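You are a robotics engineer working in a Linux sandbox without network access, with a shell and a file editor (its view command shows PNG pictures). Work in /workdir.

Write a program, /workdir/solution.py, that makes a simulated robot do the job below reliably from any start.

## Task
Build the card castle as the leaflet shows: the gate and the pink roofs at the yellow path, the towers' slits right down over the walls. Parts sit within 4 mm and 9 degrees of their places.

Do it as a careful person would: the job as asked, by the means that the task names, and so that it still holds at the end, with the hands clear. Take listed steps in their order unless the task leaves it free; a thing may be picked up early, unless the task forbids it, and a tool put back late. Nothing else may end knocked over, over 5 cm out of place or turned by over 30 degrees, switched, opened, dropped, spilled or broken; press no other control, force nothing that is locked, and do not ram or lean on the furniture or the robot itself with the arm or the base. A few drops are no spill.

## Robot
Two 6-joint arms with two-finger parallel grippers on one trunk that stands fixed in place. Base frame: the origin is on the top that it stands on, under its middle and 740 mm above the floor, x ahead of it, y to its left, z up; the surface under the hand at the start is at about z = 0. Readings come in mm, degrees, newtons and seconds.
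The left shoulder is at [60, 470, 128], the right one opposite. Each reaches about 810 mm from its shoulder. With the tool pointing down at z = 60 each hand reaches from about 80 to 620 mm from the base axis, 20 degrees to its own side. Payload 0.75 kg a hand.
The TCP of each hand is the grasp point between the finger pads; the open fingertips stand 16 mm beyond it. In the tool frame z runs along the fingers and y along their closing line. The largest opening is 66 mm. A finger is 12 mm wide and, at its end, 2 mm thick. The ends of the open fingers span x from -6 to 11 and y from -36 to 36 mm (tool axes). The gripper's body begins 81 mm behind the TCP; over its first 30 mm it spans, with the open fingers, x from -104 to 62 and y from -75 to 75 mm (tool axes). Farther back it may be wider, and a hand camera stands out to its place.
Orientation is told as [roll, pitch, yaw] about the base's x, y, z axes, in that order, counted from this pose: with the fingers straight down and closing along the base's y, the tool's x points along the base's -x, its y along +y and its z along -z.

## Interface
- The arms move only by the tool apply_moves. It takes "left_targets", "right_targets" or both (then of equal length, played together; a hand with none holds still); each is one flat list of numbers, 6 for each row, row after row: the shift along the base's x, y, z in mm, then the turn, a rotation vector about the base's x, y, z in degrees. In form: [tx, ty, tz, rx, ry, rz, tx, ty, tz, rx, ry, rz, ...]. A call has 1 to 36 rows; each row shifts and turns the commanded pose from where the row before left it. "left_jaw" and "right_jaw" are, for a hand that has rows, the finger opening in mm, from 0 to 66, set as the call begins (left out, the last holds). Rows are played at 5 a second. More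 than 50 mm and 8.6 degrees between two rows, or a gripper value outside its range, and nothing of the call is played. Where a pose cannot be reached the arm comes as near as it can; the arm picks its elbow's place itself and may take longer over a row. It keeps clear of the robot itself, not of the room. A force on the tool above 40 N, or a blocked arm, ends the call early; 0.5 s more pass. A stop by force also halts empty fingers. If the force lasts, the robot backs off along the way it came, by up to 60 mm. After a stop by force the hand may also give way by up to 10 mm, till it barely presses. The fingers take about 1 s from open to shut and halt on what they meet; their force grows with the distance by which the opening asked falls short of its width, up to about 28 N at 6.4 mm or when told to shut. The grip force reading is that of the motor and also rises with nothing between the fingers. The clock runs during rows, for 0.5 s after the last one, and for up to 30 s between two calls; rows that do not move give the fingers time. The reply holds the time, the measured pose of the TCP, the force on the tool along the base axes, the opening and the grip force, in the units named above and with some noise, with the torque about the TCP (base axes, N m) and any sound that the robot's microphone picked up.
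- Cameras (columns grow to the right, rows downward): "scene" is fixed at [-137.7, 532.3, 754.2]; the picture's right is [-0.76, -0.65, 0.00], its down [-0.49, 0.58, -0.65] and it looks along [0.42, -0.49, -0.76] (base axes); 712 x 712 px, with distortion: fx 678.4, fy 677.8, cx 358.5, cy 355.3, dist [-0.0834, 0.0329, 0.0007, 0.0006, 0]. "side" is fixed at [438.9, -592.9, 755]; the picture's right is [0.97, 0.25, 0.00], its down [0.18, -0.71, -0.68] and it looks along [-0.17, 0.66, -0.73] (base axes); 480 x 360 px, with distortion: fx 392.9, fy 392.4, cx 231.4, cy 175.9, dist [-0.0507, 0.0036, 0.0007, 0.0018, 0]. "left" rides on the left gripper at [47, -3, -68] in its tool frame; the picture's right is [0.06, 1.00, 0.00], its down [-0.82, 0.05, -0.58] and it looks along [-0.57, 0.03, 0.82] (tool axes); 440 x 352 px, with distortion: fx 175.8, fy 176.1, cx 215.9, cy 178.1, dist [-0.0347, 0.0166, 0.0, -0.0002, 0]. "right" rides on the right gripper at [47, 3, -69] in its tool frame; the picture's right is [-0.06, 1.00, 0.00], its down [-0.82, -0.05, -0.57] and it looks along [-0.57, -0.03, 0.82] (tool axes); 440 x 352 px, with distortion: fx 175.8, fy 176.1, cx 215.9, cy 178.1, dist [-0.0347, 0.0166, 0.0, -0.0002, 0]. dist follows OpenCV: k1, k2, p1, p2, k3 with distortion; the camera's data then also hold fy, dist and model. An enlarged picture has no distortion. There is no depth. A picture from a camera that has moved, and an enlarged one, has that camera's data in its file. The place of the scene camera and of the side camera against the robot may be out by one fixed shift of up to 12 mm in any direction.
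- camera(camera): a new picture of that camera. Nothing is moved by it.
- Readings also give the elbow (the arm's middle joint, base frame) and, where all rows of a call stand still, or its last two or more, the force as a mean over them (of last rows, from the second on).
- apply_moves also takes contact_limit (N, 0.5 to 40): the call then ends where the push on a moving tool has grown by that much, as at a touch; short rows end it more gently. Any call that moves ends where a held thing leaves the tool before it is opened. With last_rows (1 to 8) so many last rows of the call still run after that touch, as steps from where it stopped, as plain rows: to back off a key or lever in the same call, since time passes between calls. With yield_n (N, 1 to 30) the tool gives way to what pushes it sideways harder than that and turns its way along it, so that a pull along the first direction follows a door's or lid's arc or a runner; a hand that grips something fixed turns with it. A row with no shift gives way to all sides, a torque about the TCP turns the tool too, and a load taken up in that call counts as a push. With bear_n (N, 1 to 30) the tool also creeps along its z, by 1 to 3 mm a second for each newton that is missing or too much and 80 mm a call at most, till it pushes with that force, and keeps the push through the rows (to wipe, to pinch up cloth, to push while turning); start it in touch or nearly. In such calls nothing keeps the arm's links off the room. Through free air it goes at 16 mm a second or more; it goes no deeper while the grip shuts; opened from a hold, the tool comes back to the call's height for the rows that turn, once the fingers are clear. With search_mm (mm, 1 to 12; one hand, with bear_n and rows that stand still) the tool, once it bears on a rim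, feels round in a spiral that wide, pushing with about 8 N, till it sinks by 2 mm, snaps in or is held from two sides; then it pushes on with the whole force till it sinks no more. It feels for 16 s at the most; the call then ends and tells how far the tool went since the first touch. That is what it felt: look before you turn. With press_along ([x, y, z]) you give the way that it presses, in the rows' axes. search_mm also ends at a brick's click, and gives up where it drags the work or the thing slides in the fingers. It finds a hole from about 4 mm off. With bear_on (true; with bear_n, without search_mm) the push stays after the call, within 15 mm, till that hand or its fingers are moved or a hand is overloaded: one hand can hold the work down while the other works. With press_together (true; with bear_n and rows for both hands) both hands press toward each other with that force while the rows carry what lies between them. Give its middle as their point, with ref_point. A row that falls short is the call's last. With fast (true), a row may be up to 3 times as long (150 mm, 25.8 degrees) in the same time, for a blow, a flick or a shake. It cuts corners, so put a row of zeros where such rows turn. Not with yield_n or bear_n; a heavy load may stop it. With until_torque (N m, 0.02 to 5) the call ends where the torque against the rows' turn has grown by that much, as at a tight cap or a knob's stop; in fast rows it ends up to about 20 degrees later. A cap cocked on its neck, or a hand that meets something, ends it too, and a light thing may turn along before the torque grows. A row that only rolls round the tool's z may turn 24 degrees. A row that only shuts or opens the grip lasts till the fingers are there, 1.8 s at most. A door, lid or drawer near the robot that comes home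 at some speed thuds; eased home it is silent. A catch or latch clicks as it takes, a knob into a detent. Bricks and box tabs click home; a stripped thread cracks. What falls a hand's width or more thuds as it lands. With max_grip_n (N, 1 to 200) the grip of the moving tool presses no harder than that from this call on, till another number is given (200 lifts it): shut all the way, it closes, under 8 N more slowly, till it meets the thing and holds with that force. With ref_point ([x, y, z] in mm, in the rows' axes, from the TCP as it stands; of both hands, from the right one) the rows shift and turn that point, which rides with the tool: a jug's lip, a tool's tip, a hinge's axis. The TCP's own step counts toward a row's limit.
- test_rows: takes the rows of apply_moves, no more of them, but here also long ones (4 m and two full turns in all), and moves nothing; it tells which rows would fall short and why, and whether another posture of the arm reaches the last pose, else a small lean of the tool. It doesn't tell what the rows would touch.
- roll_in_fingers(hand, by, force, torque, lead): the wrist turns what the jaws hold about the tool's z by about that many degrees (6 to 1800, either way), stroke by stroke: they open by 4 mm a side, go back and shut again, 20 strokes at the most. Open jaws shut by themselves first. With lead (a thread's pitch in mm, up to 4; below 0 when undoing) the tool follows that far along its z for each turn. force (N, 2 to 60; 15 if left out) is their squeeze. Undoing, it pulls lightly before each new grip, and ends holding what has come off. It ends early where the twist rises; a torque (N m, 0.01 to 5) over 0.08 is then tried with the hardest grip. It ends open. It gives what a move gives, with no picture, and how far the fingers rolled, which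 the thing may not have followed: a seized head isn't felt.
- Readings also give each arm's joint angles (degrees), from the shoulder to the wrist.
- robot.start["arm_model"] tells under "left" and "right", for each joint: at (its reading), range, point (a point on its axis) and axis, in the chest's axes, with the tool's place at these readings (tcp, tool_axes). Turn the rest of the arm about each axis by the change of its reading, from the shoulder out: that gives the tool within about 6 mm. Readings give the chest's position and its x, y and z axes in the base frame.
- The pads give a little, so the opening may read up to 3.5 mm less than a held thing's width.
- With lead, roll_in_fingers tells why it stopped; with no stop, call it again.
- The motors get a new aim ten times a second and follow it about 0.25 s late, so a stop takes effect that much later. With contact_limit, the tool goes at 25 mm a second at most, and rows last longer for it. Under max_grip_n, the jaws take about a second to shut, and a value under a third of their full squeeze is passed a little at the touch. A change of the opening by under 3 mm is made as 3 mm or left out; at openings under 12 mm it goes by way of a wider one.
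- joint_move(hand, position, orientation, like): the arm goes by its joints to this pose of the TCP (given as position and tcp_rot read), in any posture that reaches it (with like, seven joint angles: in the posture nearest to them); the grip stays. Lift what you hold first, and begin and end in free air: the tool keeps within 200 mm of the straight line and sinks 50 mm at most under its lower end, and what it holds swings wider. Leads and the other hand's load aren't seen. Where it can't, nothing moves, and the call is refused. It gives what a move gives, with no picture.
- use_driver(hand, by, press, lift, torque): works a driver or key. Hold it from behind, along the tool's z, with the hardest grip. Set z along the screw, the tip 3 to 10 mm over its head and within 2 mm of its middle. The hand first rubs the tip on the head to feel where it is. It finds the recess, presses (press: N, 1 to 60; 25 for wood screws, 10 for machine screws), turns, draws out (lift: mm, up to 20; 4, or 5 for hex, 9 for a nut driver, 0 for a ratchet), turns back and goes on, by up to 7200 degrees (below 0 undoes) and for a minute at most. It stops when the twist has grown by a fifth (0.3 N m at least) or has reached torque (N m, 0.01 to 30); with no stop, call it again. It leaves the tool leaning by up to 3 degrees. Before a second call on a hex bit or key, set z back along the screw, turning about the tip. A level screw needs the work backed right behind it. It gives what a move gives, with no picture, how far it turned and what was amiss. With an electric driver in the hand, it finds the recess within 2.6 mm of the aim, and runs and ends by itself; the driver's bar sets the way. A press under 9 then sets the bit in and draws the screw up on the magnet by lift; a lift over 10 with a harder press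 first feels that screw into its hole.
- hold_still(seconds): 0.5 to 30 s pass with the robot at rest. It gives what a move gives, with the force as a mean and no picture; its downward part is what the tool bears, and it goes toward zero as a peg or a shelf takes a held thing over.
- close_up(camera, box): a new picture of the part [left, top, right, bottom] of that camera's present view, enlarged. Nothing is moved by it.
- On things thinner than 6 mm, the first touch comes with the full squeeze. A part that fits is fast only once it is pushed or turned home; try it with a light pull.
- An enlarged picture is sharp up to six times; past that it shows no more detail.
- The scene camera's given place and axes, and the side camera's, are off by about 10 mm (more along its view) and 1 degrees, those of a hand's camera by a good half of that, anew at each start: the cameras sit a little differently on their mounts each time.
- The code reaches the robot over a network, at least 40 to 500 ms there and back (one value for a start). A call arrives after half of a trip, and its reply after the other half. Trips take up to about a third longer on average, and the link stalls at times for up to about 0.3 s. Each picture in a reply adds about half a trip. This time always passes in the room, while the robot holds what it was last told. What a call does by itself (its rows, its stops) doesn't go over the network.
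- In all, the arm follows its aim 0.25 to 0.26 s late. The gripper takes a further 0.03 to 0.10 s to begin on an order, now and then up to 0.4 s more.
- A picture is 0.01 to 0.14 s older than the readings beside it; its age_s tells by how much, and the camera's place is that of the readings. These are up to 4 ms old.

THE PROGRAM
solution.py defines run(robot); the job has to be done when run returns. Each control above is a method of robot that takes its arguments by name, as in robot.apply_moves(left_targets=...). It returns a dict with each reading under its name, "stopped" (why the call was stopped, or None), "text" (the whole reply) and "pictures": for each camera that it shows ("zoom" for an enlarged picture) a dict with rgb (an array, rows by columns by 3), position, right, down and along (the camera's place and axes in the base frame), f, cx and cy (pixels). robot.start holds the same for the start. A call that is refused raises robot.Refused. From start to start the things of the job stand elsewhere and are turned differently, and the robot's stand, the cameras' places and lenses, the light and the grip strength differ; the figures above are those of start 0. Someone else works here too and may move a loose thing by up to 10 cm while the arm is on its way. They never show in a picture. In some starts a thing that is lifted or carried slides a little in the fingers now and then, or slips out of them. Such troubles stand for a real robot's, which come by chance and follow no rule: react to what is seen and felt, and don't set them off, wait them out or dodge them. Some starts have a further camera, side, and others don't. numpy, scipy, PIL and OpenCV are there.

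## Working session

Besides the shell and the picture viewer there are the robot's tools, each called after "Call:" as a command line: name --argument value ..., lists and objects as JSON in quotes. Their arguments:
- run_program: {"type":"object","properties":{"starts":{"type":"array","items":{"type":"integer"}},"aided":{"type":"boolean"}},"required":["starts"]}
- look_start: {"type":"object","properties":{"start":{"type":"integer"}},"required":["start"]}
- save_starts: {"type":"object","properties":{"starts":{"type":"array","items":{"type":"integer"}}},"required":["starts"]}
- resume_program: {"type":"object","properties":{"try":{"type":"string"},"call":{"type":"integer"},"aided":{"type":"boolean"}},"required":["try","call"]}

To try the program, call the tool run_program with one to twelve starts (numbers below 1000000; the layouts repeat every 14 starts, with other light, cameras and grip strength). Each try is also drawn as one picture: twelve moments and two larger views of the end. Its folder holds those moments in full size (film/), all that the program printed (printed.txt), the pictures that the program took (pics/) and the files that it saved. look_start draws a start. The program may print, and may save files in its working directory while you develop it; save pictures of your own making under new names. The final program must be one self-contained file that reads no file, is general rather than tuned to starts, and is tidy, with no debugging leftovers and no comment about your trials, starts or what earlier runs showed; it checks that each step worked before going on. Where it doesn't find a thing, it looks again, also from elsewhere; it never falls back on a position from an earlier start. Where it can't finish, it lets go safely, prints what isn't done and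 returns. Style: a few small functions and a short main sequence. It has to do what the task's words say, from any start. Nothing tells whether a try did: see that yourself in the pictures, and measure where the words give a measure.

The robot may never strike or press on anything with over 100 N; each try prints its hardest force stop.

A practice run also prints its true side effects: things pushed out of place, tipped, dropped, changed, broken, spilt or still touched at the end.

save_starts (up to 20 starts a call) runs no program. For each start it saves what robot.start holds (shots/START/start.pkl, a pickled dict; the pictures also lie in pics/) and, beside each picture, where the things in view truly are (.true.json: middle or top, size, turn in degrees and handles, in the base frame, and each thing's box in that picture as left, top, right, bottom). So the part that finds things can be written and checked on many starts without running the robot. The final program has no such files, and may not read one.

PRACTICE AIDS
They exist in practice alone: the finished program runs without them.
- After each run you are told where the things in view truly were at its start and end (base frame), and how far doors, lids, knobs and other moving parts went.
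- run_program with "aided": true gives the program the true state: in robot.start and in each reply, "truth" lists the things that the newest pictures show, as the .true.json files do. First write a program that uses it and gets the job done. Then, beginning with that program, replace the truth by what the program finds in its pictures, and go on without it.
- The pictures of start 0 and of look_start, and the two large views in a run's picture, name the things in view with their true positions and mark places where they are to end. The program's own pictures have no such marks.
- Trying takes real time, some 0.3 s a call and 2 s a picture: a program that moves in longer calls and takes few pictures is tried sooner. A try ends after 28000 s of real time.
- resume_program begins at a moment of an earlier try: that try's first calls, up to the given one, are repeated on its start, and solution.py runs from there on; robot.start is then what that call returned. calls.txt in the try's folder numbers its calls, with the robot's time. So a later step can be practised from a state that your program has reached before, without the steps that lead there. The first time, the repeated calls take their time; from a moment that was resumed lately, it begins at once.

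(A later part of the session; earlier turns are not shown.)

```bash
cd /workdir && cat src/c_models.py src/d_arm.py
```

```text
# ---------------------------------------------------------------- the shapes of the kit and of the fingers

FLOOR, PITCH = 12.0, 65.0  # the base plate's top; how far slots and discs lie from its middle
WALL_SHOULDER, WALL_TOP = 55.0, 64.0
TOWER_RADIUS, TOWER_BORE, TOWER_TOP, SLIT_TOP = 22.0, 20.5, 95.0, 56.3
BOARD, RACK_PITCH = 6.0, 45.0  # the boards' top; how far apart the walls stand in their rack
ROOF_RADIUS, ROOF_PLUG, ROOF_TOP = 26.0, 8.2, 65.0


def rings(*levels, count=32):
    """The corners of circles round z, each given as radius and height."""
    turn = np.linspace(0, 2 * np.pi, count, endpoint=False)
    return np.concatenate([np.c_[r * np.cos(turn), r * np.sin(turn), np.full(count, z)] for r, z in levels])


def slot_model(top):
    """The corners of the two rails between which a wall stands, along x."""
    rail = [(2.3, 0), (7.05, 0), (7.05, top), (3.6, top), (2.3, top - 1.3)]
    return np.array([[(x, side * y, z) for x in (-34, 34) for y, z in rail] for side in (-1, 1)])


def base_model():
    """The base, with its path toward -y."""
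    film = [FLOOR, FLOOR + 0.05]
    path = [(side * x, y, z) for side in (-1, 1) for x, y in ((24, -99.6), (18, -70)) for z in film]
    solids = [Solid("green", grid([-99.6, 99.6], [-99.6, 99.6], [0, FLOOR]), spacing=4),
              Solid("white", grid([-60, 60], [-60, 60], film), spacing=4), Solid("yellow", path, traced=False)]
    disc = rings((19.6, 0), (19.6, 3.7), (17.1, 6.2)) + [PITCH, PITCH, FLOOR]
    rails = slot_model(8.2) + [0, PITCH, FLOOR]
    return solids + [Solid("wood", apply(frame(90 * k * Z), shape)) for k in range(4) for shape in (disc, *rails)]


def wall_model():
    """A wall standing along x."""
    thick, steps = [-1.5, 1.5], [-53, -38.5, -27.5, -16.5, -5.5, 5.5, 16.5, 27.5, 38.5, 53]
    solids = [Solid("lilac", grid([-53, 53], thick, [6.3, WALL_SHOULDER]), spacing=2),
              Solid("lilac", grid([-44.6, 44.6], thick, [0, 6.3]), spacing=2)]
    for k, span in enumerate(zip(steps, steps[1:])):
        top = WALL_TOP if k % 2 else WALL_SHOULDER
        solids.append(Solid("rim", grid(span, [-1.52, 1.52], [top - 0.05, top + 0.02]), spacing=2))
        if k % 2:
            solids.append(Solid("lilac", grid(span, thick, [WALL_SHOULDER, top]), spacing=2))
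    return solids


def tower_model():
    """A standing tower with its slits toward +x and +y and its windows opposite."""
    def patch(paint, turn, corners):
        slope = max(y for y, _ in corners) / 2 / TOWER_RADIUS
        return [Solid(paint, apply(frame(turn * Z), [(TOWER_RADIUS + lift - slope * y, side * y, z) for y, z in corners
                                                     for lift in (0.2, 0.22)]), spacing=2) for side in (-1, 1)]

    solids = [Solid("white", rings((TOWER_RADIUS, 0), (TOWER_RADIUS, TOWER_TOP), count=48), spacing=2)]
    for paint, r, half in (("wood", TOWER_RADIUS, 0.03), ("hole", TOWER_BORE, 0.06)):
        solids += [Solid(paint, rings((r, z - half), (r, z + half), count=48), spacing=2) for z in (0, TOWER_TOP)]
    for turn in (0, 90):
        solids += patch("hole", turn, [(0, 8), (2.1, 8), (2.1, SLIT_TOP), (0, SLIT_TOP)])
        solids += patch("hole", turn, [(0, 0), (4.5, 0), (2.1, 8), (0, 8)])
    for sill in (28.4, 62.6):
        arch = [(6.8 * np.cos(t), sill + 14.7 + 6.25 * np.sin(t)) for t in np.linspace(0, np.pi / 2, 5)]
        solids += patch("purple", 225, [(0, sill), (6.8, sill)] + arch)
    return solids


def roof_model(paint, r=26.0, z1=ROOF_PLUG, z2=16.2, z3=19.7, top=ROOF_TOP, rt=1.2, plug=19.2):
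    return [Solid(paint, rings((r, z1), (r, z3), (rt, top), count=48), spacing=2),
            Solid("yellow", rings((r + 0.1, z2), (r + 0.1, z3), count=48), spacing=2),
            Solid("hole", rings((plug, 0), (plug, z1)), traced=False)]


def finger_model(opening, grown=0.0):
    """Both fingers in the tool frame, as far back as a hand camera sees them."""
    cuts = [(16 + grown, -1.6, 8.5, -0.08, 1.5), (-24, -15.9, 16.3, 3.9, 19.8), (-70, -30, 32, 3, 26)]
    fingers = []
    for side in (-1, 1):
        corners = [[(x, side * (opening / 2 + y), z) for x in (low - grown, high + grown)
                    for y in (inner - grown, outer + grown)] for z, low, high, inner, outer in cuts]
        fingers += [Solid("black", corners[0] + corners[1], spacing=1.2),
                    Solid("black", corners[1] + corners[2], traced=False)]
    return fingers


def skin(solids, spacing=3.0):
    """Points all over the surface of some solids."""
    points = []
    for solid in solids:
        for triangle in solid.corners[ConvexHull(solid.corners).simplices]:
            sides = np.linalg.norm(triangle - np.roll(triangle, 1, 0), axis=1)
            a, b, c = np.roll(triangle, -sides.argmin(), 0)
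            counts = (np.array([sides.max(), sides.min()]) / spacing * 1.5).astype(int) + 2
            far, across = grid(np.linspace(0, 1, counts[0]), np.linspace(0, 1, counts[1])).T[..., None]
            points.append(b + far * (a + across * (c - a) - b))
    points = np.concatenate(points)
    return points[np.unique(np.round(points / spacing) @ [1, 1e3, 1e6], return_index=True)[1]]


def hand_balls(opening):
    """Balls (x, y, z, radius) that cover the hand in the tool frame; those round its body have room to spare."""
    balls = [(x, y, -94, 23) for x in (-6, 14) for y in range(-60, 61, 15)]
    balls += [(35, 0, -86, 14), (53, 0, -82, 21), (-55, 0, -122, 24), (-5, 0, -125, 38), (0, 0, -160, 38),
              (0, 0, -200, 44)] + [(-85, y, z, 28) for y in (-8, 8) for z in (-114, -124)]
    for back in (1, 5, 10, 17, 26, 38, 52, 68, 85):
        radius, half = min(0.75 + 0.19 * back, 12), min(5 + 0.36 * back, 30)
        balls += [(3.5 + x * (half - radius), side * (opening / 2 + min(0.75 + 0.28 * back, 14)), 16 - back, radius)
                  for x in (-1, 0, 1) for side in (-1, 1)]
    return np.array(balls, float)


BASE, RACK = base_model(), [Solid("wood", rail) for rail in slot_model(14)]
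LEAFLET = [Solid("white", grid([0, 3], [-210, 210], [0, 265]) @ [X, Y, Z + 0.505 * X], spacing=8)]


# ---------------------------------------------------------------- the arms

UPPER_ARM, BEND, FOREARM, HAND = 305.9, 11.24, 300.0, 199.8
TOOL_DOWN = np.diag([-1.0, 1, -1])
SAG = np.array([0, -0.4, -0.45, 0, 0, 0])  # how far a joint at rest is aimed beyond its reading


def spin(axis, degrees):
    """Rotation matrices about x (0), y (1) or z (2)."""
    cos, sin = np.cos(np.radians(degrees)), np.sin(np.radians(degrees))
    a, b = (axis + 1) % 3, (axis + 2) % 3
    R = np.zeros(np.shape(degrees) + (3, 3))
    R[..., axis, axis], R[..., a, a], R[..., b, b], R[..., b, a], R[..., a, b] = 1, cos, cos, sin, -sin
    return R


def shoulder(side):
    return np.array([60.0, 470.0 * side, 128.0])


def tool_pose(side, joints):
    """The tool's pose for joint angles (any number of sets)."""
    q = np.moveaxis(np.asarray(joints, float), -1, 0)
    waist = spin(2, q[0])
    forearm = waist @ spin(1, q[1] + q[2])
    T = np.tile(np.eye(4), q.shape[1:] + (1, 1))
    T[..., :3, :3] = forearm @ spin(2, q[3]) @ spin(1, q[4]) @ spin(2, q[5])
    T[..., :3, 3] = (shoulder(side) + UPPER_ARM * (waist @ spin(1, q[1] + BEND))[..., 2]
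                     + FOREARM * forearm[..., 2] + HAND * T[..., :3, 2])
    return T


def joint_angles(side, T):
    """The joint angles for tool poses (any number); out of reach, the arm is stretched toward them."""
    x, y, z = np.moveaxis(T[..., :3, 3] - HAND * T[..., :3, 2] - shoulder(side), -1, 0)
    reach = np.sqrt(x * x + y * y + z * z)
    waist, slope = np.degrees(np.arctan2(y, x)), np.degrees(np.arctan2(np.hypot(x, y), z))
    upper, lower = (np.degrees(np.arccos(np.clip((a * a + reach ** 2 - b * b) / (2 * a * reach), -1, 1)))
                    for a, b in ((UPPER_ARM, FOREARM), (FOREARM, UPPER_ARM)))
    W = np.swapaxes(spin(2, waist) @ spin(1, slope + lower), -1, -2) @ T[..., :3, :3]
    wrist = np.degrees([np.arctan2(W[..., 1, 2], W[..., 0, 2]), np.arccos(np.clip(W[..., 2, 2], -1, 1)),
                        np.arctan2(W[..., 2, 1], -W[..., 2, 0])])
    return np.stack([waist, slope - upper - BEND, upper + lower + BEND, *wrist], -1)


def friction(joints):
    """By how many degrees each joint trails its aim; at the shoulder that grows with the reach."""
    reach = UPPER_ARM * np.sin(np.radians(joints[1] + BEND)) + FOREARM * np.sin(np.radians(joints[1] + joints[2]))
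    return np.array([0.14, max(0.32, 0.0017 * reach), 0.32, 0.13, 0.14, 0.13])


def pointing(at, turn, lean):
    """A tool pose with the fingers down, leant about their closing line and turned about z."""
    return frame(spin(2, turn) @ spin(1, lean) @ TOOL_DOWN, at)


class Trouble(Exception):
    """Something isn't as planned, so the table has to be looked at afresh."""


class Arm:
    """One arm with its hand camera. Poses are true ones: the readings with the joints' offsets added."""

    def __init__(self, robot, name):
        self.robot, self.name, self.side = robot, name, 1 if name == "left" else -1
        self.offsets, self.cast = np.zeros(6), np.zeros(2)
        self.clear = None  # where its pictures show past the fingers
        self.part = self.held = None  # what it holds, and that part's pose in the hand
        self.note(robot.start)
        self.told, self.sag = self.read, SAG
        self.camera = View(robot.start["pictures"][name])
        self.told_mount = self.mount = frame((inv(self.read) @ self.camera.pose)[:3, :3], [47, -2.8 * self.side, -68.5])
        self.bias = self.camera.eye - (self.read @ self.mount)[:3, 3]  # of the places that its pictures are told at
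        with contextlib.suppress(robot.Refused):  # aim the motors at the pose that is read
            self.note(robot.joint_move(hand=name, position=robot.start[name + "_position"],
                                       orientation=robot.start[name + "_tcp_rot"],
                                       like=robot.start[name + "_joint angles"]))

    def note(self, reply):
        turn = Rotation.from_euler("xyz", reply[self.name + "_tcp_rot"], degrees=True).as_matrix()
        self.read = frame(turn @ TOOL_DOWN, reply[self.name + "_position"])
        self.opening = reply[self.name + "_gripper_width"]
        self.load = reply[self.name + "_force"][2]  # how hard the hand is held up
        self.grip = reply[self.name + "_grip_force"]  # dev

    @property
    def joints(self):
        return joint_angles(self.side, self.read) + self.offsets

    @property
    def pose(self):
        return tool_pose(self.side, self.joints)

    def stance(self, x, y, z, turn, lean):
        """A tool pose as given for the left arm, mirrored for the right one."""
        return pointing([x, y * self.side, z], turn * self.side, lean)

    def leeway(self, poses):
        """By how many degrees the joints stay within their ranges at these poses."""
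        q = joint_angles(self.side, poses) - self.offsets
        q[..., 0] *= self.side
        return np.minimum(q - [-76, -90, 28, -150, 15, -173], [64, 68, 160, 150, 124, 173] - q).min(-1)

    def play(self, aims, jaw=None, **options):
        """Play rows that take the motors' aim through these joint angles."""
        rows = []
        for aim in aims:
            start = joint_angles(self.side, self.told)
            way = tool_pose(self.side, np.linspace(start, aim, 9))
            size = max(row_size(a, b) for a, b in zip(way, way[1:]))
            for T in tool_pose(self.side, np.linspace(start, aim, int(8 * size) + 2)[1:]):
                rows.append(gap(self.told, T))
                self.told = T
        if jaw is not None:
            options[self.name + "_jaw"] = float(jaw)
        for first in range(0, len(rows), 36):
            options[self.name + "_targets"] = np.ravel(rows[first:first + 36]).tolist()
            reply = self.robot.apply_moves(**options)
            self.note(reply)
            if reply["stopped"] or "out of reach" in reply["text"]:
                self.told, self.sag = self.read, SAG
                raise Trouble(reply["stopped"] or "out of reach")

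    def follow(self, path, **options):
        """Move through joint angles, leading each joint by its friction in the way that it goes."""
        path = np.asarray(path)
        steps = np.diff(np.r_[[self.joints], path], axis=0)
        slack = joint_angles(self.side, self.told) + self.offsets - self.joints
        aims = []
        for joints, step in zip(path, steps):
            eager = np.clip(np.abs(step) / (0.25 * friction(joints)), 0, 1)
            slack = slack + eager * (self.sag + np.sign(step) * friction(joints) - slack)
            aims.append(joints - self.offsets + slack)
        before = self.joints
        self.play(aims, **options)
        slack, lag, moved = aims[-1] + self.offsets - self.joints, friction(self.joints), self.joints - before
        steady = (np.abs(moved) > 0.1) & (steps * np.sign(moved) > -0.02).all(0)
        self.sag = np.clip(self.sag + steady * (slack - np.sign(moved) * lag - self.sag) / 2, slack - lag, slack + lag)

    def glide(self, goal, pace=12.0, **options):
        """Move the tool in a straight line, by pace mm a row."""
        start = self.pose
        step = gap(start, goal)
        count = int(max(np.linalg.norm(step[:3]), 4 * np.linalg.norm(step[3:])) / pace) + 1
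        poses = np.array([nudged(start, step * (k + 1) / count) for k in range(count)])
        self.follow(joint_angles(self.side, poses), **options)

    def swing(self, goal, **options):
        """Move to a pose by the joints' shortest way."""
        self.follow([joint_angles(self.side, goal)] * 2, **options)

    def reaches(self, goal):
        """Whether the hand can come down to a pose without meeting the robot itself."""
        ends = joint_angles(self.side, np.array([self.told, shifted(goal, 80 * Z), goal])) - self.offsets
        way = tool_pose(self.side, np.r_[np.linspace(ends[0], ends[1], 12), ends[2:]])
        rows = [gap(a, b) for a, b in zip(way, way[1:])]
        reply = self.robot.test_rows(**{self.name + "_targets": np.ravel(rows).tolist()})
        return f" {len(rows)} (" not in reply["text"]  # the last row isn't among those that fall short

    def set_jaw(self, opening, rows=5, **options):
        self.play([joint_angles(self.side, self.told)] * rows, jaw=opening, **options)

    def sight(self, pose):
        """The hand camera's lens at a pose of the tool."""
        self.camera.pose = pose @ self.mount
        return self.camera

    def look(self, at=None, span=None):
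        """A picture of the hand camera; with a point and a span in mm, an enlarged one of that spot."""
        if at is None:
            picture = self.robot.camera(camera=self.name)["pictures"][self.name]
        else:
            whole = self.sight(self.pose)
            half = whole.size / whole.size[1] * whole.focal * span / 2 / np.linalg.norm(at - whole.eye)
            half = np.clip(half, whole.size / 12, whole.size / 2 - 1)
            middle = np.clip(whole.project(at), half, whole.size - 1 - half)
            box = np.r_[middle - half, middle + half].round().astype(int).tolist()
            picture = self.robot.close_up(camera=self.name, box=box)["pictures"]["zoom"]
        view = View(picture, cast=self.cast)
        self.read = shifted(view.pose, -self.bias) @ inv(self.told_mount)
        view.arm, view.joints, view.close = self, joint_angles(self.side, self.read), at is not None
        view.pose, view.hand = self.pose @ self.mount, [(finger_model(self.opening, 0.8), self.pose)]
        return view


def row_size(A, B):
    """The step between two poses as a share of what one row may do."""
    step = gap(A, B)
    return max(np.linalg.norm(step[:3]) / 42, np.linalg.norm(step[3:]) / 7.5)
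```

```bash
cd /workdir && cat src/e_calib.py src/f_plan.py
```

```text
# ---------------------------------------------------------------- finding out where cameras and hands truly are

def calibrate_camera(arm):
    """Find the hand camera's place on the gripper from the outline of the fingertips; whether they were seen."""
    view, fingers = arm.look(apply(arm.pose, [0, 0, 12]), 110), finger_model(arm.opening)
    view.pose, view.hand = arm.told_mount, []
    view.colour[..., 1:] = 0
    light = view.colour[..., 0].copy()
    points, out = outline(view, fingers, np.eye(4))[:2]
    shifts = grid(np.arange(-18, 19, 1.5), np.arange(-15, 16, 1.5), np.arange(-27, 28, 1.5))
    pixels = view.project(points + shifts[:, None])
    contrast = np.clip(view.sample(pixels + 5 * out, light) - view.sample(pixels - 5 * out, light), -0.6, 0.6)
    fit = max((fit_model([view], fingers, np.eye(4), [5, 5, 5, 0.5, 0.5, 0.5], reaches=(10, 6, 4, 3),
                         start=frame(at=shift)) for shift in shifts[np.argsort(-contrast.sum(1))[:6]]),
              key=lambda fit: fit.count)
    log("fingers", arm.name, gap(np.eye(4), fit.pose), fit.share, fit.count)
    if fit.share > 0.8:
        arm.mount = inv(fit.pose) @ arm.told_mount
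    return fit.share > 0.8


def calibrate_colours(arm, views):
    """Take the colour cast out of the arm's pictures, going by the table's grey, and see what its fingers hide."""
    colours = np.concatenate([view.colour[:150:4, ::4].reshape(-1, 3) for view in views])
    tints = colours[colours[:, 0] > 4.3, 1:]
    usual = np.median(tints, axis=0)
    for radius in (0.15, 0.1, 0.06, 0.04, 0.04, 0.04):
        usual = tints[np.linalg.norm(tints - usual, axis=1) < radius].mean(0)
    arm.cast = np.clip(usual - np.mean(PAINTS["table"][:2], axis=0), -0.16, 0.16)
    for view in views:
        view.colour[..., 1:] -= arm.cast
    bright = np.percentile([view.colour[1:-1, 1:-1, 0] for view in views], 85, axis=0) > 4.55
    arm.clear = cv2.erode(np.pad(bright.astype(np.float32), 1), np.ones((7, 7)))


def find_base(view):
    """The base as one picture shows it, turned by some multiple of 90 degrees; None if it isn't seen."""
    cells = grid(np.arange(-40, 481, 4), np.arange(-320, 321, 4), [FLOOR])
    pixels = view.project(cells)
    green = view.sample(pixels, likeness(view.colour, "green")) * view.holds(pixels)
    green, best = green.reshape(131, 161).astype(np.float32), (0.0, None)
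    square = grid(np.arange(-140, 141, 4), np.arange(-140, 141, 4), [0])
    for turn in range(0, 90, 3):
        ring = np.abs(square @ spin(2, turn)).max(1).reshape(71, 71)
        pattern = np.select([ring < 50, ring < 86, ring < 99, ring < 112], [-0.5, 0.3, 1, -0.8]).astype(np.float32)
        _, score, _, (column, row) = cv2.minMaxLoc(cv2.filter2D(green, -1, pattern, borderType=cv2.BORDER_CONSTANT))
        if score > best[0]:
            best = score, frame(turn * Z, cells[row * 161 + column] * [1, 1, 0])
    if best[0] < 200:
        return None
    fit = fit_model([view], BASE, best[1], [30, 30, 30, 8, 8, 8], reaches=(14, 10, 6, 4, 3))
    return fit if fit.share > 0.5 and fit.count > 120 else None


def calibrate_arms(arms, views):
    """Find the joints' offsets with which all pictures agree on one base, and return the base's pose."""
    seen = [(view, fit) for view in views for fit in [find_base(view)] if fit]
    if len(seen) < 6:
        raise Trouble("the base isn't seen")
    first = min((fit.pose for _, fit in seen), key=lambda T: sum(np.abs(T - f.pose).sum() for _, f in seen))
    first = frame(heading(first[:, 0]) * Z, first[:3, 3] * [1, 1, 0])
    marks = []
    for view, fit in seen:
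        quarters = np.round(wrap(heading(first[:, 0]) - heading(fit.pose[:, 0])) / 90)
        spread = 4 * np.linalg.inv(fit.firmness + 1e-4 * np.eye(6)) + np.diag([0.3, 0.3, 0.3, 0.1, 0.1, 0.1]) ** 2
        marks.append((view, fit.pose @ frame(90 * quarters * Z), np.linalg.cholesky(np.linalg.inv(spread)).T))
    mounts = [arm.mount for arm in arms]
    doubt = np.r_[[3] * 6 + [0.5] * 3 + [0.4] * 3, [3] * 6 + [0.5] * 3 + [0.4] * 3, 99, 99, 0.5, 99]

    def misfit(values):
        base = nudged(first, np.r_[values[24:27], 0, 0, values[27]])
        for arm, mount, own in zip(arms, mounts, values[:24].reshape(2, 12)):
            arm.offsets, arm.mount = own[:6], frame(own[9:], own[6:9]) @ mount
        misses = [weight @ gap(found, view.pose @ inv(camera_pose(view)) @ base) for view, found, weight in marks]
        return np.r_[np.concatenate(misses), values / doubt], base

    values = least_squares(lambda values: misfit(values)[0], np.zeros(28), loss="soft_l1", max_nfev=25).x
    values = least_squares(lambda values: misfit(values)[0], values, loss="cauchy", f_scale=2, max_nfev=8).x
    misses, base = misfit(values)
    log("calibration", len(views), len(seen), values.round(1), np.abs(misses[:-28]).reshape(-1, 6).max(1).round(1))
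    for view in views:
        view.pose = camera_pose(view)
        view.hand = [(view.hand[0][0], view.pose @ inv(view.arm.mount))]
    return path_first(base, views)


def camera_pose(view):
    return tool_pose(view.arm.side, view.joints + view.arm.offsets) @ view.arm.mount


def path_first(base, views):
    """The base's pose with -y toward its yellow path."""
    path = grid([-12, 0, 12], [-92, -85, -78], [FLOOR])
    turned = [base @ frame(90 * k * Z) for k in range(4)]
    return max(turned, key=lambda T: sum(likeness(v.sample(v.project(apply(T, path))), "yellow").sum() for v in views))


# ---------------------------------------------------------------- parts, grasps and free ways

class Kind:
    """A kind of part: its shape, how it is held and put in, and the tilts at which it can be left on the table."""

    def __init__(self, name, number, solids, paints, top, width, gape, turns, rests, pinches):
        self.name, self.number, self.solids, self.paints, self.top = name, number, solids, paints, top
        self.cloud, self.coarse = skin(solids), skin(solids, 12)
        self.hull = np.unique(ConvexHull(np.concatenate([s.corners for s in solids])).equations.round(4), axis=0)
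        self.width, self.gape, self.rests = width, gape, rests
        self.way_in, self.entry = (LONG_WAY, WALL_TOP) if name == "tower" else (SHORT_WAY, 8.2)
        self.alike = np.array([frame(turn * Z) for turn in turns])
        leans = (0, 8.8, -8.8) if name == "wall" else (0,)  # a slot leaves a wall that much play
        self.leans = np.array([frame(lean * X, 4.5 * Z) @ frame(at=-4.5 * Z) for lean in leans])
        self.grasps, self.costs, self.grazing = (np.array(column) for column in zip(*pinches))


def pinches(point, depth, turns, leans, cost=0.0, grazing=False):
    """Grasps at a point of a part, with their costs: best is a lean that shows the part to the hand camera."""
    return [(pointing(point, turn, lean) @ frame(at=[-3.5, 0, -depth]),
             cost + min(abs(lean + 22) / 22, 2.5) ** 2 + 4 * (lean > 5), grazing) for turn in turns for lean in leans]


def merlon_pinches():
    """Grasps across two merlons. In the grazing ones, for a fallen wall, the fingertips end at its far face."""
    grasps = []
    for x, turn in itertools.product((0, -22, 22), (90, 270)):
        for lean in range(-45, 46, 5):
            point = x, 0, WALL_SHOULDER + 0.6 + 1.5 * abs(np.tan(np.radians(lean)))
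            grasps += pinches(point, 16, [turn], [lean], 1.5 * (x != 0))
        for lean in [*range(-90, -30, 5), *range(35, 91, 5)]:
            cos, sin = np.cos(np.radians(lean)), abs(np.sin(np.radians(lean)))
            far = np.sign(lean * (turn - 180))
            point = x, far * (1.5 - 5 * cos), WALL_SHOULDER + 1.5 + sin * (3 / max(cos, 0.3) - 5)
            grasps += pinches(point, 16, [turn], [lean], 4 + 1.5 * (x != 0), True)
    return grasps


# The way in: heights above the seat, each with the share of the supports' offset that the part follows there.
# A tower sets leaning walls upright while their tops are in the wide mouths of its slits.
SHORT_WAY = [(height, 1) for height in (20, 16, 12, 8, 5, 2, 0)]
LONG_WAY = [*((height, 1) for height in (72, 67, 62, 58, 54, 51)), (50, 0.65), (49.5, 0.3),
            *((height, 0) for height in (49, 44, 36, 27, 18, 10, 6, 3, 0))]
ALL_ROUND = range(0, 360, 10)
WALL = Kind("wall", 4, wall_model(), ("lilac",), WALL_TOP, 33, 39, (0, 180), (-90, 90), merlon_pinches())
SIDEWAYS = [side * lean for side in (-1, 1) for lean in (75, 90, 105, 120, 135)]
TOWER = Kind("tower", 4, tower_model(), ("white", "hole", "purple"), TOWER_TOP, 44, 62, (0,), (0, 90),
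             pinches((0, 0, 80), 12, ALL_ROUND, range(-60, 61, 5))
             + [pinch for z in (65, 47, 30, 15) for pinch in pinches((0, 0, z), 12, ALL_ROUND, SIDEWAYS, (65 - z) / 8)])
BLUE, PINK = (Kind(paint + " roof", 2, roof_model(paint), (paint,), ROOF_TOP, 52, 66, ALL_ROUND,
                   (0, 0, 12, 24, 120), pinches((0, 0, 13), 12, ALL_ROUND, [*range(-70, 71, 5), *SIDEWAYS]))
              for paint in ("blue", "pink"))
KINDS = BLUE, PINK, WALL, TOWER
TUBE = TOWER.solids[:5]  # a tower without its slits and windows
WALL_LOOKALIKES = [flip @ frame(at=by * X) for flip in (np.eye(4), frame(180 * X, WALL_TOP * Z))
                   for by in (-22, -11, 0, 11, 22)]

# Where the parts belong on the base: four slots, four corners and the corners' tops, each from the path round.
PLACES = [frame(90 * k * Z) @ frame(at=at) for at in ([0, -PITCH, FLOOR], [-PITCH, -PITCH, FLOOR],
          [-PITCH, -PITCH, FLOOR + TOWER_TOP - ROOF_PLUG]) for k in range(4)]
STEPS = {"gate": [0], "wall": [1, 2, 3], "tower": [4, 5, 6, 7], "blue roof": [10, 11], "pink roof": [8, 9]}


class Part:
    """A piece of the kit, and the place in the castle that it has been built into, if any."""

    def __init__(self, kind, pose):
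        self.kind, self.pose, self.gate, self.place = kind, pose, False, None
        self.suspect = False  # whether trouble may have moved it
        self.moves = 0  # how often it has been put aside
        self.darkness, self.sure = 0.0, True  # where a tower's side has looked dark; whether that settles its turn

    @property
    def name(self):
        return "gate" if self.gate else self.kind.name

    @property
    def middle(self):
        return apply(self.pose, self.kind.top / 2 * Z)

    @property
    def tilt(self):
        return angle(self.pose[:3, 2], Z)

    @property
    def racked(self):
        return self.kind is WALL and self.place is None and self.tilt < 12 and self.pose[2, 3] < FLOOR


class Table:
    """All that is known to stand on the table."""

    BASE_CLOUD, LEAFLET_CLOUD = skin(BASE, 4), skin(LEAFLET, 8)
    ROBOT_CLOUD = skin([Solid("black", rings((56, 0), (56, 70)), traced=False),
                        Solid("black", np.r_[rings((42, 70)), rings((60, 450)) - 90 * X], traced=False)]
                       + [Solid("black", rings((r, 0), (r, z)) + shoulder(side) * [1, 1, 0], traced=False)
                          for side in (-1, 1) for r, z in ((105, 22), (100, 180))], 8)

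    def __init__(self):
        self.base, self.leaflet, self.spots, self.parts = None, None, None, []
        self.mishaps = []  # where the hands were when something went wrong
        self.rng = np.random.default_rng(0)

    def loose(self):
        return [part for part in self.parts if part.place is None]

    def built(self):
        return [part for part in self.parts if part.place is not None]

    def move_base(self, pose):
        for part in self.built():
            part.pose = pose @ inv(self.base) @ part.pose
        self.base = pose

    def work_left(self):
        """The leaflet's steps that aren't finished, each with its places that are still empty."""
        steps = [(name, [place for place in places if place not in [part.place for part in self.parts]])
                 for name, places in STEPS.items()]
        return [(name, places) for name, places in steps if places]

    def seats(self, kind, place):
        return self.base @ PLACES[place] @ kind.alike

    def is_seated(self, part, place):
        gaps = np.array([gap(seat, part.pose) for seat in self.seats(part.kind, place)])
        turn = np.linalg.norm(gaps[:, 3:], axis=1).min()
        return np.linalg.norm(gaps[0, :3]) < 3.3 and turn < (11 if part.kind is WALL else 7.5)

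    def is_on_base(self, part):
        return np.abs(apply(inv(self.base) @ part.pose, part.kind.cloud)[:, :2]).max(1).min() < 95

    def of_kind(self, kind):
        return [part for part in self.parts if part.kind is kind]

    def supports(self, place):
        """The built parts that the part for this place has to fit onto."""
        under = () if place < 4 else (place - 4, (place - 1) % 4) if place < 8 else (place - 4,)
        return [part for part in self.parts if part.place in under]

    def obstacles(self, *ignored):
        clouds = [apply(part.pose, part.kind.cloud) for part in self.parts if part not in ignored]
        clouds += [apply(pose, cloud) for pose, cloud in ((self.base, self.BASE_CLOUD), (np.eye(4), self.ROBOT_CLOUD),
                                                          (self.leaflet, self.LEAFLET_CLOUD)) if pose is not None]
        return cKDTree(np.concatenate(clouds), balanced_tree=False)

    def scenery(self, but=None, base=True):
        """What can hide a part or lie behind it in a picture."""
        racks = [(RACK, frame(heading(part.pose[:, 0]) * Z, [*part.pose[:2, 3], BOARD]))
                 for part in self.parts if part.racked and not self.is_on_base(part)]
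        parts = [(part.kind.solids, part.pose) for part in self.parts if part is not but]
        return parts + racks + [(BASE, self.base)] * base


def clearance(obstacles, poses, balls):
    """For each pose, the least room between the balls and the obstacles or the table top."""
    centres = balls[:, :3] @ np.swapaxes(poses[:, :3, :3], 1, 2) + poses[:, None, :3, 3]
    near = obstacles.query(centres, eps=0.1, distance_upper_bound=70)[0]
    return (np.minimum(near, centres[..., 2] - 2) - balls[:, 3]).min(1)


def raised(poses, heights):
    """The poses at each of these heights above themselves."""
    return np.array([frame(at=height * Z) @ poses for height in heights])


def strain(arm, poses, rise):
    """A cost for working at these poses and up to rise mm above them; infinite where the arm can't."""
    leeway = arm.leeway(raised(poses, (0, rise))).min(0)
    stretch = np.clip(75 - joint_angles(arm.side, poses)[..., 2], 0, None)
    return np.where(leeway > 0.5, np.clip(3.5 - leeway, 0, None) + (stretch / 30) ** 2, np.inf)


def misgiving(table, pose):
    """A cost for a hand's pose that is much like one at which something went wrong."""
    return sum(3 * np.exp(-np.square(gap(pose, other) / [40, 40, 120, 20, 20, 20]).sum()) for other in table.mishaps)


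def crowding(obstacles, poses, balls, grazing=False):
    """Costs for the hand's nearness to other things at these poses and on the way down to them."""
    way = raised(poses, (0, 20, 45, 70)).reshape(-1, 4, 4)
    room = clearance(obstacles, way, balls[balls[:, 2] < 5] if grazing else balls).reshape(4, -1).min(0)
    return np.where(room < 1, np.inf, np.clip(8 - room, 0, None) / 3)


def seating_costs(table, arm, part):
    """For each grasp, how awkward it is to put a part in at the easiest of the places that are left for it."""
    kind, obstacles = part.kind, table.obstacles(part)
    seats = np.concatenate([table.seats(kind, place)[:2] for place in dict(table.work_left())[part.name]])
    poses = seats[:, None] @ kind.grasps
    costs = strain(arm, poses, kind.entry + 20)
    costs[np.isfinite(costs)] += crowding(obstacles, poses[np.isfinite(costs)], hand_balls(kind.gape))
    if len(kind.alike) > 2:  # it may go in turned any way
        leans = kind.grasps[:, 2, [0, 2]].round(3) @ [1, 1e3]
        return np.array([costs[:, leans == lean].min() for lean in leans])
    return costs.min(0)


def pick_costs(arm, kind, poses):
    """For each grasp, how awkward it is to take a part that is at this pose, or at each of several."""
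    picks = poses[..., None, :, :] @ kind.grasps
    costs = kind.costs + strain(arm, picks, 60) + (np.degrees(np.arcsin(picks[..., 2, 1])) / 10) ** 2
    return np.where(picks[..., 2, 2] < -0.4, costs, np.inf)


def move_costs(arm, part, goals):
    """For each grasp and goal, how awkward it is to take the part there."""
    kind, costs = part.kind, pick_costs(arm, part.kind, part.pose)
    usable, table = np.isfinite(costs), np.full((len(costs), len(goals)), np.inf)
    table[usable] = costs[usable, None] + strain(arm, goals @ kind.grasps[usable, None], kind.entry + 20)
    return table


class Move:
    """A plan for one arm to take a part with a grasp to a goal, which may be a place in the castle."""

    def __init__(self, cost, arm, part, number, goal):
        self.cost, self.arm, self.part, self.goal, self.place = cost, arm, part, goal, None
        self.grasp, self.grazing = part.kind.grasps[number], part.kind.grazing[number]


def plan_move(table, arms, part, goals, extra=0.0):
    """The least awkward way to take the part to one of the goals without touching anything else, or None."""
    kind, obstacles, balls, known = part.kind, table.obstacles(part), hand_balls(part.kind.gape), {}

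    def crowded(pose, number):
        tool = pose @ kind.grasps[number]
        key = (tool.round(2) + 0.0).tobytes()
        if key not in known:
            known[key] = crowding(obstacles, tool, balls, kind.grazing[number])[0] + misgiving(table, tool)
        return known[key]

    costs = np.concatenate([move_costs(arm, part, goals) + extra for arm in arms])
    best = Move(np.inf, None, part, 0, None)
    for row in np.argsort(costs.min(1)):
        if costs[row].min() >= best.cost - 0.3:
            break
        side, number = divmod(row, len(kind.grasps))
        with_pick = costs[row] + crowded(part.pose, number)
        for column in np.argsort(with_pick)[:40]:
            if with_pick[column] >= best.cost - 0.1:
                break
            cost = with_pick[column] + crowded(goals[column], number)
            if cost < best.cost:
                best = Move(cost, arms[side], part, number, goals[column])
    return best if best.arm else None


def easiest_goal(table, arm, goals, extra=0.0):
    """The goal to which the arm can best take the part as it sits in the fingers, or None."""
    poses, obstacles, balls = goals @ inv(arm.held), table.obstacles(arm.part), hand_balls(arm.part.kind.gape - 4)
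    costs = (strain(arm, poses, arm.part.kind.entry + 20) + crowding(obstacles, poses, balls, arm.part.kind is WALL)
             + [np.linalg.norm(gap(arm.pose, pose)[3:]) / 200 + misgiving(table, pose) for pose in poses] + extra)
    return goals[costs.argmin()] if np.isfinite(costs).any() else None


def resting_poses(table, arms, part, count=400):
    """Poses in which a part can be left out of the way, and how awkward it is to build it in from each."""
    kind, rng = part.kind, table.rng
    obstacles = table.obstacles(part)
    room = obstacles.query(table.spots + [[20 * Z], [70 * Z]])[0].min(0)
    chosen = rng.choice(np.flatnonzero(room >= min(70 if kind is WALL else 48, np.percentile(room, 80))), count)
    tilts, roll = rng.choice(kind.rests, count), 90 - heading(part.pose[2])  # that roll keeps the same side up
    rolls = rng.normal(roll, 8, count) * (kind is not WALL)
    turned = spin(2, rng.uniform(0, 360, count)) @ spin(0, tilts) @ spin(2, rolls)
    poses = np.array([frame(R, spot - R[:, 2] * [1, 1, 0] * kind.top / 2 - (kind.coarse @ R[2]).min() * Z)
                      for R, spot in zip(turned, table.spots[chosen])])
    upending = np.where(kind.grasps[:, 2, 2] < -0.55, 6, np.inf)  # the grasps by which it can be stood up
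    onward = [(pick_costs(arm, kind, poses) + np.minimum(seating_costs(table, arm, part), upending)).min(1)
              for arm in arms]
    balls = np.insert(kind.coarse, 3, 0, axis=1)
    spare = np.min([clearance(obstacles, lifted, balls) for lifted in raised(poses, (20, 50, 80))], axis=0)
    costs = np.minimum(np.min(onward, axis=0), 20) + np.abs(tilts) / 8 + np.clip(85 - room[chosen], 0, None) / 10
    return poses, np.where(spare > 14, costs, np.inf)


def plan_aside(table, arms, part):
    return plan_move(table, arms, part, *resting_poses(table, arms, part)) if part.moves < 5 else None


def plan_building(table, arms, parts, places):
    """The easiest move in the best pairing of parts and places, or None."""
    moves = {(part, place): plan_move(table, arms, part, table.seats(part.kind, place))
             for part in parts for place in places}
    costs = {pair: move.cost if move else 30 for pair, move in moves.items()}
    pairings = [list(zip(parts, order)) for order in itertools.permutations(places, len(parts))]
    pairing = min(pairings, key=lambda pairs: sum(costs[pair] for pair in pairs))
    part, place = min(pairing, key=costs.get)
    log("costs", [(part.middle.round()[:2], [round(costs[part, p], 1) for p in places]) for part in parts])
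    if costs[part, place] < 30:
        moves[part, place].place = place
        return moves[part, place]


def possible_moves(table, arms):
    """Plans for the next move, from the most to the least wanted; None for each that can't be made."""
    name, places = table.work_left()[0]
    parts = [part for part in table.loose() if part.name == name]
    ready = [part for part in parts if part.sure or part.moves > 1]
    for part in filter(table.is_on_base, table.loose()):
        if part in ready:
            yield plan_building(table, arms, [part], places)
        yield plan_aside(table, arms, part)
    if ready:
        yield plan_building(table, arms, ready, places)
    for part in parts:
        if not part.racked:
            yield plan_aside(table, arms, part)
    for part, other in sorted(itertools.product(parts, table.loose()),
                              key=lambda pair: np.linalg.norm(pair[0].middle - pair[1].middle)):
        near = 0 < np.linalg.norm(part.middle - other.middle) < 150
        if near and other.kind is not WALL and other.moves < 2:
            yield plan_aside(table, arms, other)


def plan_route(arm, goal, obstacles, balls):
    """Joint angles that lead up, across and down to the goal; the shortest such way with room to spare."""
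    hub = joint_angles(arm.side, arm.stance(270, 250, 290, -90, 0))
    heights = np.arange(0, 221, 20)
    legs = []
    for end in (arm.pose, goal):
        poses = raised(end, heights)
        room, leeway = clearance(obstacles, poses, balls), arm.leeway(poses)
        fine = (room > min(room[0], 4) - 2) & (leeway > min(leeway[0], 0) - 0.2)
        legs.append(joint_angles(arm.side, poses[:np.r_[fine, False].argmin()]))
    best = -np.inf, None
    for via in ([], [hub]):
        for up, down in sorted(itertools.product(*(range(0, len(leg), 2) for leg in legs)), key=sum):
            corners = [legs[0][up], *via, legs[1][down]]
            if via:
                corners[1] = np.r_[hub[:5], (corners[0][5] + corners[2][5]) / 2]
            across = np.concatenate([np.linspace(a, b, int(np.abs(a - b).max() / 3) + 2)
                                     for a, b in zip(corners, corners[1:])])
            room = clearance(obstacles, tool_pose(arm.side, across), balls).min()
            if room > best[0]:
                best = room, [*legs[0][1:up + 1], *corners, corners[-1], *legs[1][:down][::-1]]
            if room > 18:
                return best[1]
    return best[1] if best[0] > 3 else None
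```

```bash
cd /workdir && cat src/f_see.py
```

```text
# ---------------------------------------------------------------- finding everything on the table

class Votes:
    """For points in the room over the table, how well all pictures agree that a kind of part is there."""

    CELL, LOW, SHAPE = 6.0, np.array([-138.0, -498, -6]), np.array([108, 167, 31])

    def __init__(self, views, known):
        cells = (grid(*map(np.arange, self.SHAPE)) * self.CELL + self.LOW).astype(np.float32)
        channels = [kind.paints for kind in KINDS] + [("table",), ("wood",)]
        sums = np.zeros((len(cells), len(channels) + 2), np.float32)
        for view in (view for view in views if not view.close):
            like = {paint: likeness(view.colour, paint) for paint in PAINTS}
            *layers, ground, solid = (np.max([like[paint] for paint in paints], axis=0) for paints in
                                      channels + [("table", "wood", "green"), ("white", "lilac", "hole")])
            layers += [cv2.erode(ground * (1 - solid), np.ones((2, 2))), np.ones_like(ground)]
            ahead = np.flatnonzero(unit(cells - np.float32(view.eye)) @ np.float32(view.pose[:3, 2]) > 0.5)
            column, row = np.clip(view.project(cells[ahead]).round().astype(int), 0, view.size - 1).T
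            telling = view.arm.clear.copy()
            for part in known:
                corners = apply(part.pose, part.kind.coarse)
                if ((corners - view.eye) @ view.pose[:3, 2]).min() > 20:
                    cv2.fillConvexPoly(telling, cv2.convexHull(view.project(corners).round().astype(np.int32)), 0)
            sums[ahead] += (np.dstack(layers) * telling[..., None])[row, column]
        *shares, empty = (sums[:, :-1] / (sums[:, -1:] + 1)).T.reshape(-1, *self.SHAPE)
        self.shares = {kind: share * np.exp(-6 * empty) for kind, share in zip(KINDS, shares)}
        unseen = 0.5 / (sums[:, -1] + 1).reshape(self.SHAPE)
        self.grounds = {level: (share + unseen)[..., level] for level, share in ((1, shares[-2]), (2, shares[-1]))}
        self.cells = cells.reshape(*self.SHAPE, 3)

    def flat_spots(self):
        """Points with bare table or board all round them."""
        disc = cv2.getStructuringElement(cv2.MORPH_ELLIPSE, (11, 11))
        return np.concatenate([self.cells[:, :, level][cv2.erode(share, disc, borderValue=0) > 0.4]
                               for level, share in self.grounds.items()])

    def at(self, kind, points):
        index = np.moveaxis((points - self.LOW) / self.CELL, -1, 0)
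        return map_coordinates(self.shares[kind], index, order=1, mode="nearest")

    def erase(self, kind, pose, margin):
        """Take back the votes in and round a part."""
        near = np.linalg.norm(self.cells - pose[:3, 3], axis=-1) < 120
        self.shares[kind][near] *= outside(kind.hull, apply(inv(pose), self.cells[near])) > margin

    def scattered(self, kind, upright, rng, count=4000):
        """Random poses, standing or fallen, whose middles lie where the votes stand out."""
        share, (x, _, z) = self.shares[kind].astype(float), np.moveaxis(self.cells, -1, 0)
        salience = np.clip(gaussian_filter(share, 1.2) - gaussian_filter(share, 5), 1e-6, None) ** 2
        salience *= (np.abs(x - 175) < 250) & (np.abs(z - 7 - kind.top / 2) < 7 if upright else z < 110)
        tilts = rng.choice([0] if upright else [20, 45, 70, 90, 90, 90, 120], count)
        poses = np.tile(np.eye(4), (count, 1, 1))
        poses[:, :3, :3] = spin(2, rng.uniform(0, 360, count)) @ spin(1, tilts) @ spin(2, rng.uniform(0, 360, count))
        poses[:, :3, 3] = rng.choice(self.cells.reshape(-1, 3), count, p=salience.ravel() / salience.sum())
        return poses @ frame(at=-kind.top / 2 * Z)

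    def search(self, kind, probes, poses, freedom, rng):
        """By random steps from some poses, the one at which a shape stands out best."""
        inner, outer, outward = probes
        middle = inner.mean(0)
        for size in np.geomspace(1, 0.15, 12):
            within, without = (poses[:, None, :3, 3] + points @ np.swapaxes(poses[:, :3, :3], 1, 2)
                               for points in (inner, outer))
            open_air = poses[:, 2, :3] @ outward.T > -0.4
            merits = ((self.at(kind, within) * (within[..., 2] > -2)).mean(1)
                      - (self.at(kind, without) * open_air).sum(1) / open_air.sum(1))
            order = np.argsort(-merits)[:400]
            middles = within[order].mean(1)
            betters = np.triu(np.linalg.norm(middles[:, None] - middles, axis=2) < 40).sum(0)
            best = poses[order[betters < 4][:20]]
            poses = np.tile(best, (16, 1, 1))
            steps = rng.normal(0, size, (len(poses), 6)) * freedom * (np.arange(len(poses)) >= len(best))[:, None]
            poses[:, :3, 3] += poses[:, :3, :3] @ middle + steps[:, :3]
            poses[:, :3, :3] = Rotation.from_rotvec(steps[:, 3:], degrees=True).as_matrix() @ poses[:, :3, :3]
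            poses[:, :3, 3] -= poses[:, :3, :3] @ middle
        return best[0]


def probes_of(kind, rng, count=130):
    """Points just inside a part, points a little way outside it, and the outward direction at those."""
    points = rng.uniform(kind.cloud.min(0) - 12, kind.cloud.max(0) + 12, (8000, 3))
    height = outside(kind.hull, points)
    inner, outer = points[np.abs(height + 3) < 3.5][:count], points[np.abs(height - 8) < 3][:count]
    return inner, outer, kind.hull[(outer @ kind.hull[:, :3].T + kind.hull[:, 3]).argmax(1), :3]


def views_of(views, point, count=6):
    """The views that show a point largest."""
    def shows(view):
        pixels = view.project(point + 25 * np.r_[np.eye(3), -np.eye(3)])
        clear = view.holds(pixels) if view.close else view.sample(pixels, view.arm.clear)
        return (point - view.eye) @ view.pose[:3, 2] > 0 and clear.mean() > 0.8

    return sorted(filter(shows, views), key=lambda view: np.linalg.norm(point - view.eye) / view.focal[0])[:count]


def find_leaflet(views, votes, rng):
    """The pose of the leaflet, as a thing to keep clear of: a white slope with green in its pictures."""
    inner = grid([16, 30], np.arange(-200, 201, 20), [12])
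    outer = np.r_[grid([-8], np.arange(-200, 201, 20), [12]), grid(np.arange(16, 40, 4), [-226, 226], [12, 18])]
    best = 3, None
    for ahead in (0, 180):
        poses = np.array([frame((ahead + turn) * Z) @ frame(at=[far, aside, 0]) for turn, far, aside in
                          grid(np.arange(-28, 29, 4), np.arange(50, 480, 10), np.arange(-200, 201, 25))])
        pose = votes.search(TOWER, (inner, outer, 0 * outer), poses, [5, 15, 0, 0, 0, 2], rng)
        near, green = views_of(views, pose[:3, 3], 12), 0
        for view in near:
            pixels = view.project(apply(pose, Table.LEAFLET_CLOUD))
            green += (likeness(view.sample(pixels), "green") > 0.5) @ view.sample(pixels, view.arm.clear) / len(near)
        if green > best[0]:
            best = green, fit_model(near, LEAFLET, pose, [6, 10, 1, 0.5, 0.5, 2], reaches=(10, 6, 4)).pose
    return best[1]


def resting_spots(table, votes):
    """Bare spots that lie well between the things on the table, and so are surely on it, but not in the walls' rack."""
    spots, things = votes.flat_spots(), table.obstacles().data
    edges = ConvexHull(things[things[:, 2] < 20, :2]).equations
    spots = spots[outside(np.insert(edges, 2, 0, axis=1), spots) < -25]
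    for wall in table.of_kind(WALL):
        spots = spots[(np.abs(apply(inv(wall.pose), spots)[:, :2]) > [70, 45]).any(1)]
    return spots


def find_slits(table, views, tower):
    """Turn the tower's pose about its axis, or end over end, till slits and windows lie where it has looked dark."""
    turns, heights = np.meshgrid(np.arange(0, 360, 3), np.arange(5.5, 90, 4), indexing="ij")
    outward, scenery = spin(2, turns)[..., 0], table.scenery(but=tower)
    marks = (((np.abs(wrap(turns)) < 4) | (np.abs(turns - 90) < 4)) & (heights < SLIT_TOP)
             | (np.abs(turns - 225) < 13) & (np.abs(np.abs(heights - 55) - 17) < 8))
    fresh = np.zeros(turns.shape)
    for view in views:
        pose = fit_model([view], TUBE, tower.pose, [2, 2, 2, 1, 1, 1], scenery, (4, 3)).pose
        points = apply(pose, TOWER_RADIUS * outward + heights[..., None] * Z)
        rays, pixels = unit(points - view.eye), view.project(points)
        first = cast_rays([(TUBE, pose), *scenery, *view.hand], view.eye, rays.reshape(-1, 3))[0].reshape(turns.shape)
        facing = -(unit(rays @ pose[:3, :3] * [1, 1, 0.6]) * outward).sum(-1)
        seen = (first == 0) & view.holds(pixels) & (facing > 0.3)
        light = view.sample(pixels)[..., 0] * seen
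        dark = np.ma.array(np.sort(light, axis=1)[:, -4:-3] - light, mask=~seen)
        dark = np.clip((dark - np.ma.median(dark, axis=0)).filled(0), 0, 0.6)
        dark = np.max([0.8 * np.roll(dark, 1, 0), dark, 0.8 * np.roll(dark, -1, 0)], axis=0)
        weight = seen * (seen.sum(1, keepdims=True) > 11) * np.minimum(facing / 0.3 - 1, 1)
        fresh += (dark - 0.2) * weight * (1 if view.close else 0.5)
    both = np.array([tower.darkness + 0 * fresh, fresh])
    choices = {(step, way): np.roll(both, -step - (way < 0), 1)[:, ::way, ::way]
               for step in range(len(turns)) for way in (1, -1)}
    scores = {key: maps[:, marks].sum() for key, maps in choices.items()}
    step, way = max(scores, key=scores.get)
    rival = max(score for (s, w), score in scores.items() if w != way or abs(wrap(3 * (s - step))) > 20)
    tower.sure, (old, fresh) = scores[step, way] > rival + 6, choices[step, way]
    fine = max(range(-8, 9), key=lambda k: np.roll(np.maximum(fresh, 0) + 0.15 * old, -k, 0)[marks].sum())
    log("slits", scores[step, way], rival, step, way, fine)
    tower.darkness = old + np.roll(fresh, -fine, 0)
    over = np.eye(4) if way > 0 else frame(180 * X, TOWER_TOP * Z)
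    tower.pose = tower.pose @ frame(3 * step * Z) @ over @ frame(3 * fine * Z)


def confirm(table, views, part, doubt):
    """Fit a part to the pictures from its rough pose, trying the poses in which it would look much the same."""
    kind, scenery, rough = part.kind, table.scenery(but=part), TUBE if part.kind is TOWER else part.kind.solids
    fit = fit_model(views, rough, part.pose, doubt, scenery, (16, 8, 4) if views and views[0].close else (10, 6, 4))
    for view in views:
        if view.close:  # it shows more than the arm knows of its own pose
            view.move(fit.pose @ inv(fit_model([view], rough, fit.pose, [2, 2, 2, 0.5, 0.5, 0.5], scenery).pose))
    part.pose = fit.pose
    if fit.share > 0.25 and kind is TOWER:
        find_slits(table, views, part)
    for _ in range(2 if fit.share > 0.25 and kind is WALL else 0):
        part.pose = max((fit_model(views, kind.solids, part.pose @ change, doubt / 2, scenery, (4,))
                         for change in WALL_LOOKALIKES[:5 if part.tilt < 20 else None]),
                        key=lambda fit: fit.count * fit.share).pose
    fit = fit_model(views, kind.solids, part.pose, doubt, scenery, (6, 4, 3))
    part.pose = fit.pose
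    return fit


def is_same(part, other):
    """Whether two parts of a kind are really one."""
    across = np.abs(apply(inv(part.pose) @ other.pose, other.kind.coarse)[:, 1]).mean()
    apart = np.linalg.norm(part.middle - other.middle)
    return part.kind is other.kind and (apart < 50 and across < 6 if part.kind is WALL else apart < 15)


def overlaps(table, part):
    """Whether a part would reach into the table top, the base or another part."""
    points = apply(part.pose, part.kind.coarse)
    hulls = [(other.kind.hull, other.pose) for other in table.parts] + [(BASE[0].planes, table.base)]
    return (points[:, 2].min() < -7 or any(is_same(other, part) for other in table.parts)
            or any((outside(hull, apply(inv(pose), points)) < -5).mean() > 0.03 for hull, pose in hulls))


def guesses_for(table, votes, kind):
    """Rough poses, one by one, at which a missing part may be: standing ones first, then those that lie anyhow."""
    share, rng, tried = votes.shares[kind], table.rng, []
    for name, places in table.work_left()[:1]:
        if table.built() and name == kind.name:
            yield from (table.base @ PLACES[place] @ lean for place in places for lean in kind.leans)
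    for upright, tries in ((True, 3 + kind.number), (False, 12)):
        votes.shares[kind] = share.copy()
        for _ in range(tries):
            for part in table.parts:
                if kind is WALL and part.racked and part not in tried:
                    tried.append(part)
                    yield from (part.pose @ frame(at=side * RACK_PITCH * Y) for side in (-1, 1))
                if part.kind is kind:
                    votes.erase(kind, part.pose, 15)
            freedom = [6, 6, 0, 0, 0, 10] if upright else [6, 6, 6, 10, 10, 10]
            pose = votes.search(kind, probes_of(kind, rng), votes.scattered(kind, upright, rng), freedom, rng)
            yield pose
            votes.erase(kind, pose, 0)
    for wall, side, tilt in itertools.product(table.of_kind(WALL) * (kind is WALL), (-1, 1), (15, 25, 38, 55)):
        if wall.tilt < 12:  # leaning against another wall
            yield wall.pose @ frame(side * tilt * X, side * (3 + 60 * np.sin(np.radians(tilt))) * Y)


def find_parts(table, views, votes):
    """Add the parts that the table lacks, as far as the pictures show them; those that need a closer look."""
    possible, doubtful = outside(BASE[0].planes, apply(inv(table.base), votes.cells)) > 4, []
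    if table.leaflet is not None:
        cells = apply(inv(table.leaflet), votes.cells)
        possible &= (cells[..., 0] < 0.47 * cells[..., 2]) | (np.abs(cells[..., 1]) > 230)
    for kind in KINDS:
        votes.shares[kind] *= possible
        for pose in guesses_for(table, votes, kind) if len(table.of_kind(kind)) < kind.number else []:
            part = Part(kind, pose)
            if any(is_same(other, part) for other in table.parts):
                continue
            doubt = [10, 10, 3, 1.5, 1.5, 15] if kind is WALL and part.tilt < 10 else [10, 10, 10, 15, 15, 15]
            fit = confirm(table, views_of(views, part.middle), part, np.array(doubt))
            good = fit.share > (0.48 if kind is WALL and part.tilt < 10 else 0.58) and fit.count > 60 and not overlaps(table, part)
            log("  found" if good else "  not", kind.name, part.middle.round(), round(part.tilt), 0, fit.share, fit.count)
            if good:
                table.parts.append(part)
                if kind is TOWER or fit.share < 0.6 or part.tilt > 30 or table.is_on_base(part):
                    doubtful.append(part)
                if len(table.of_kind(kind)) == kind.number:
                    break
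    return doubtful


def door_darkness(table, views, wall):
    """By how much the wall's faces are darker where a gate has its door than to the sides of that."""
    points, lights = apply(wall.pose, grid([-30, -7, 7, 30], [0], [18, 22, 26])), []
    for view in views_of(views, wall.middle, 10):
        scene = [(WALL.solids, wall.pose), *table.scenery(but=wall)]
        number = cast_rays(scene, view.eye, unit(points - view.eye))[0].reshape(4, 3)
        light = view.sample(view.project(points))[:, 0].reshape(4, 3)
        if abs(unit(wall.middle - view.eye) @ wall.pose[:3, 1]) > 0.15:
            lights += list(([1, -1, -1, 1] @ light / 2)[(number == 0).all(0)])
    return np.median(lights) if lights else 0.0
```

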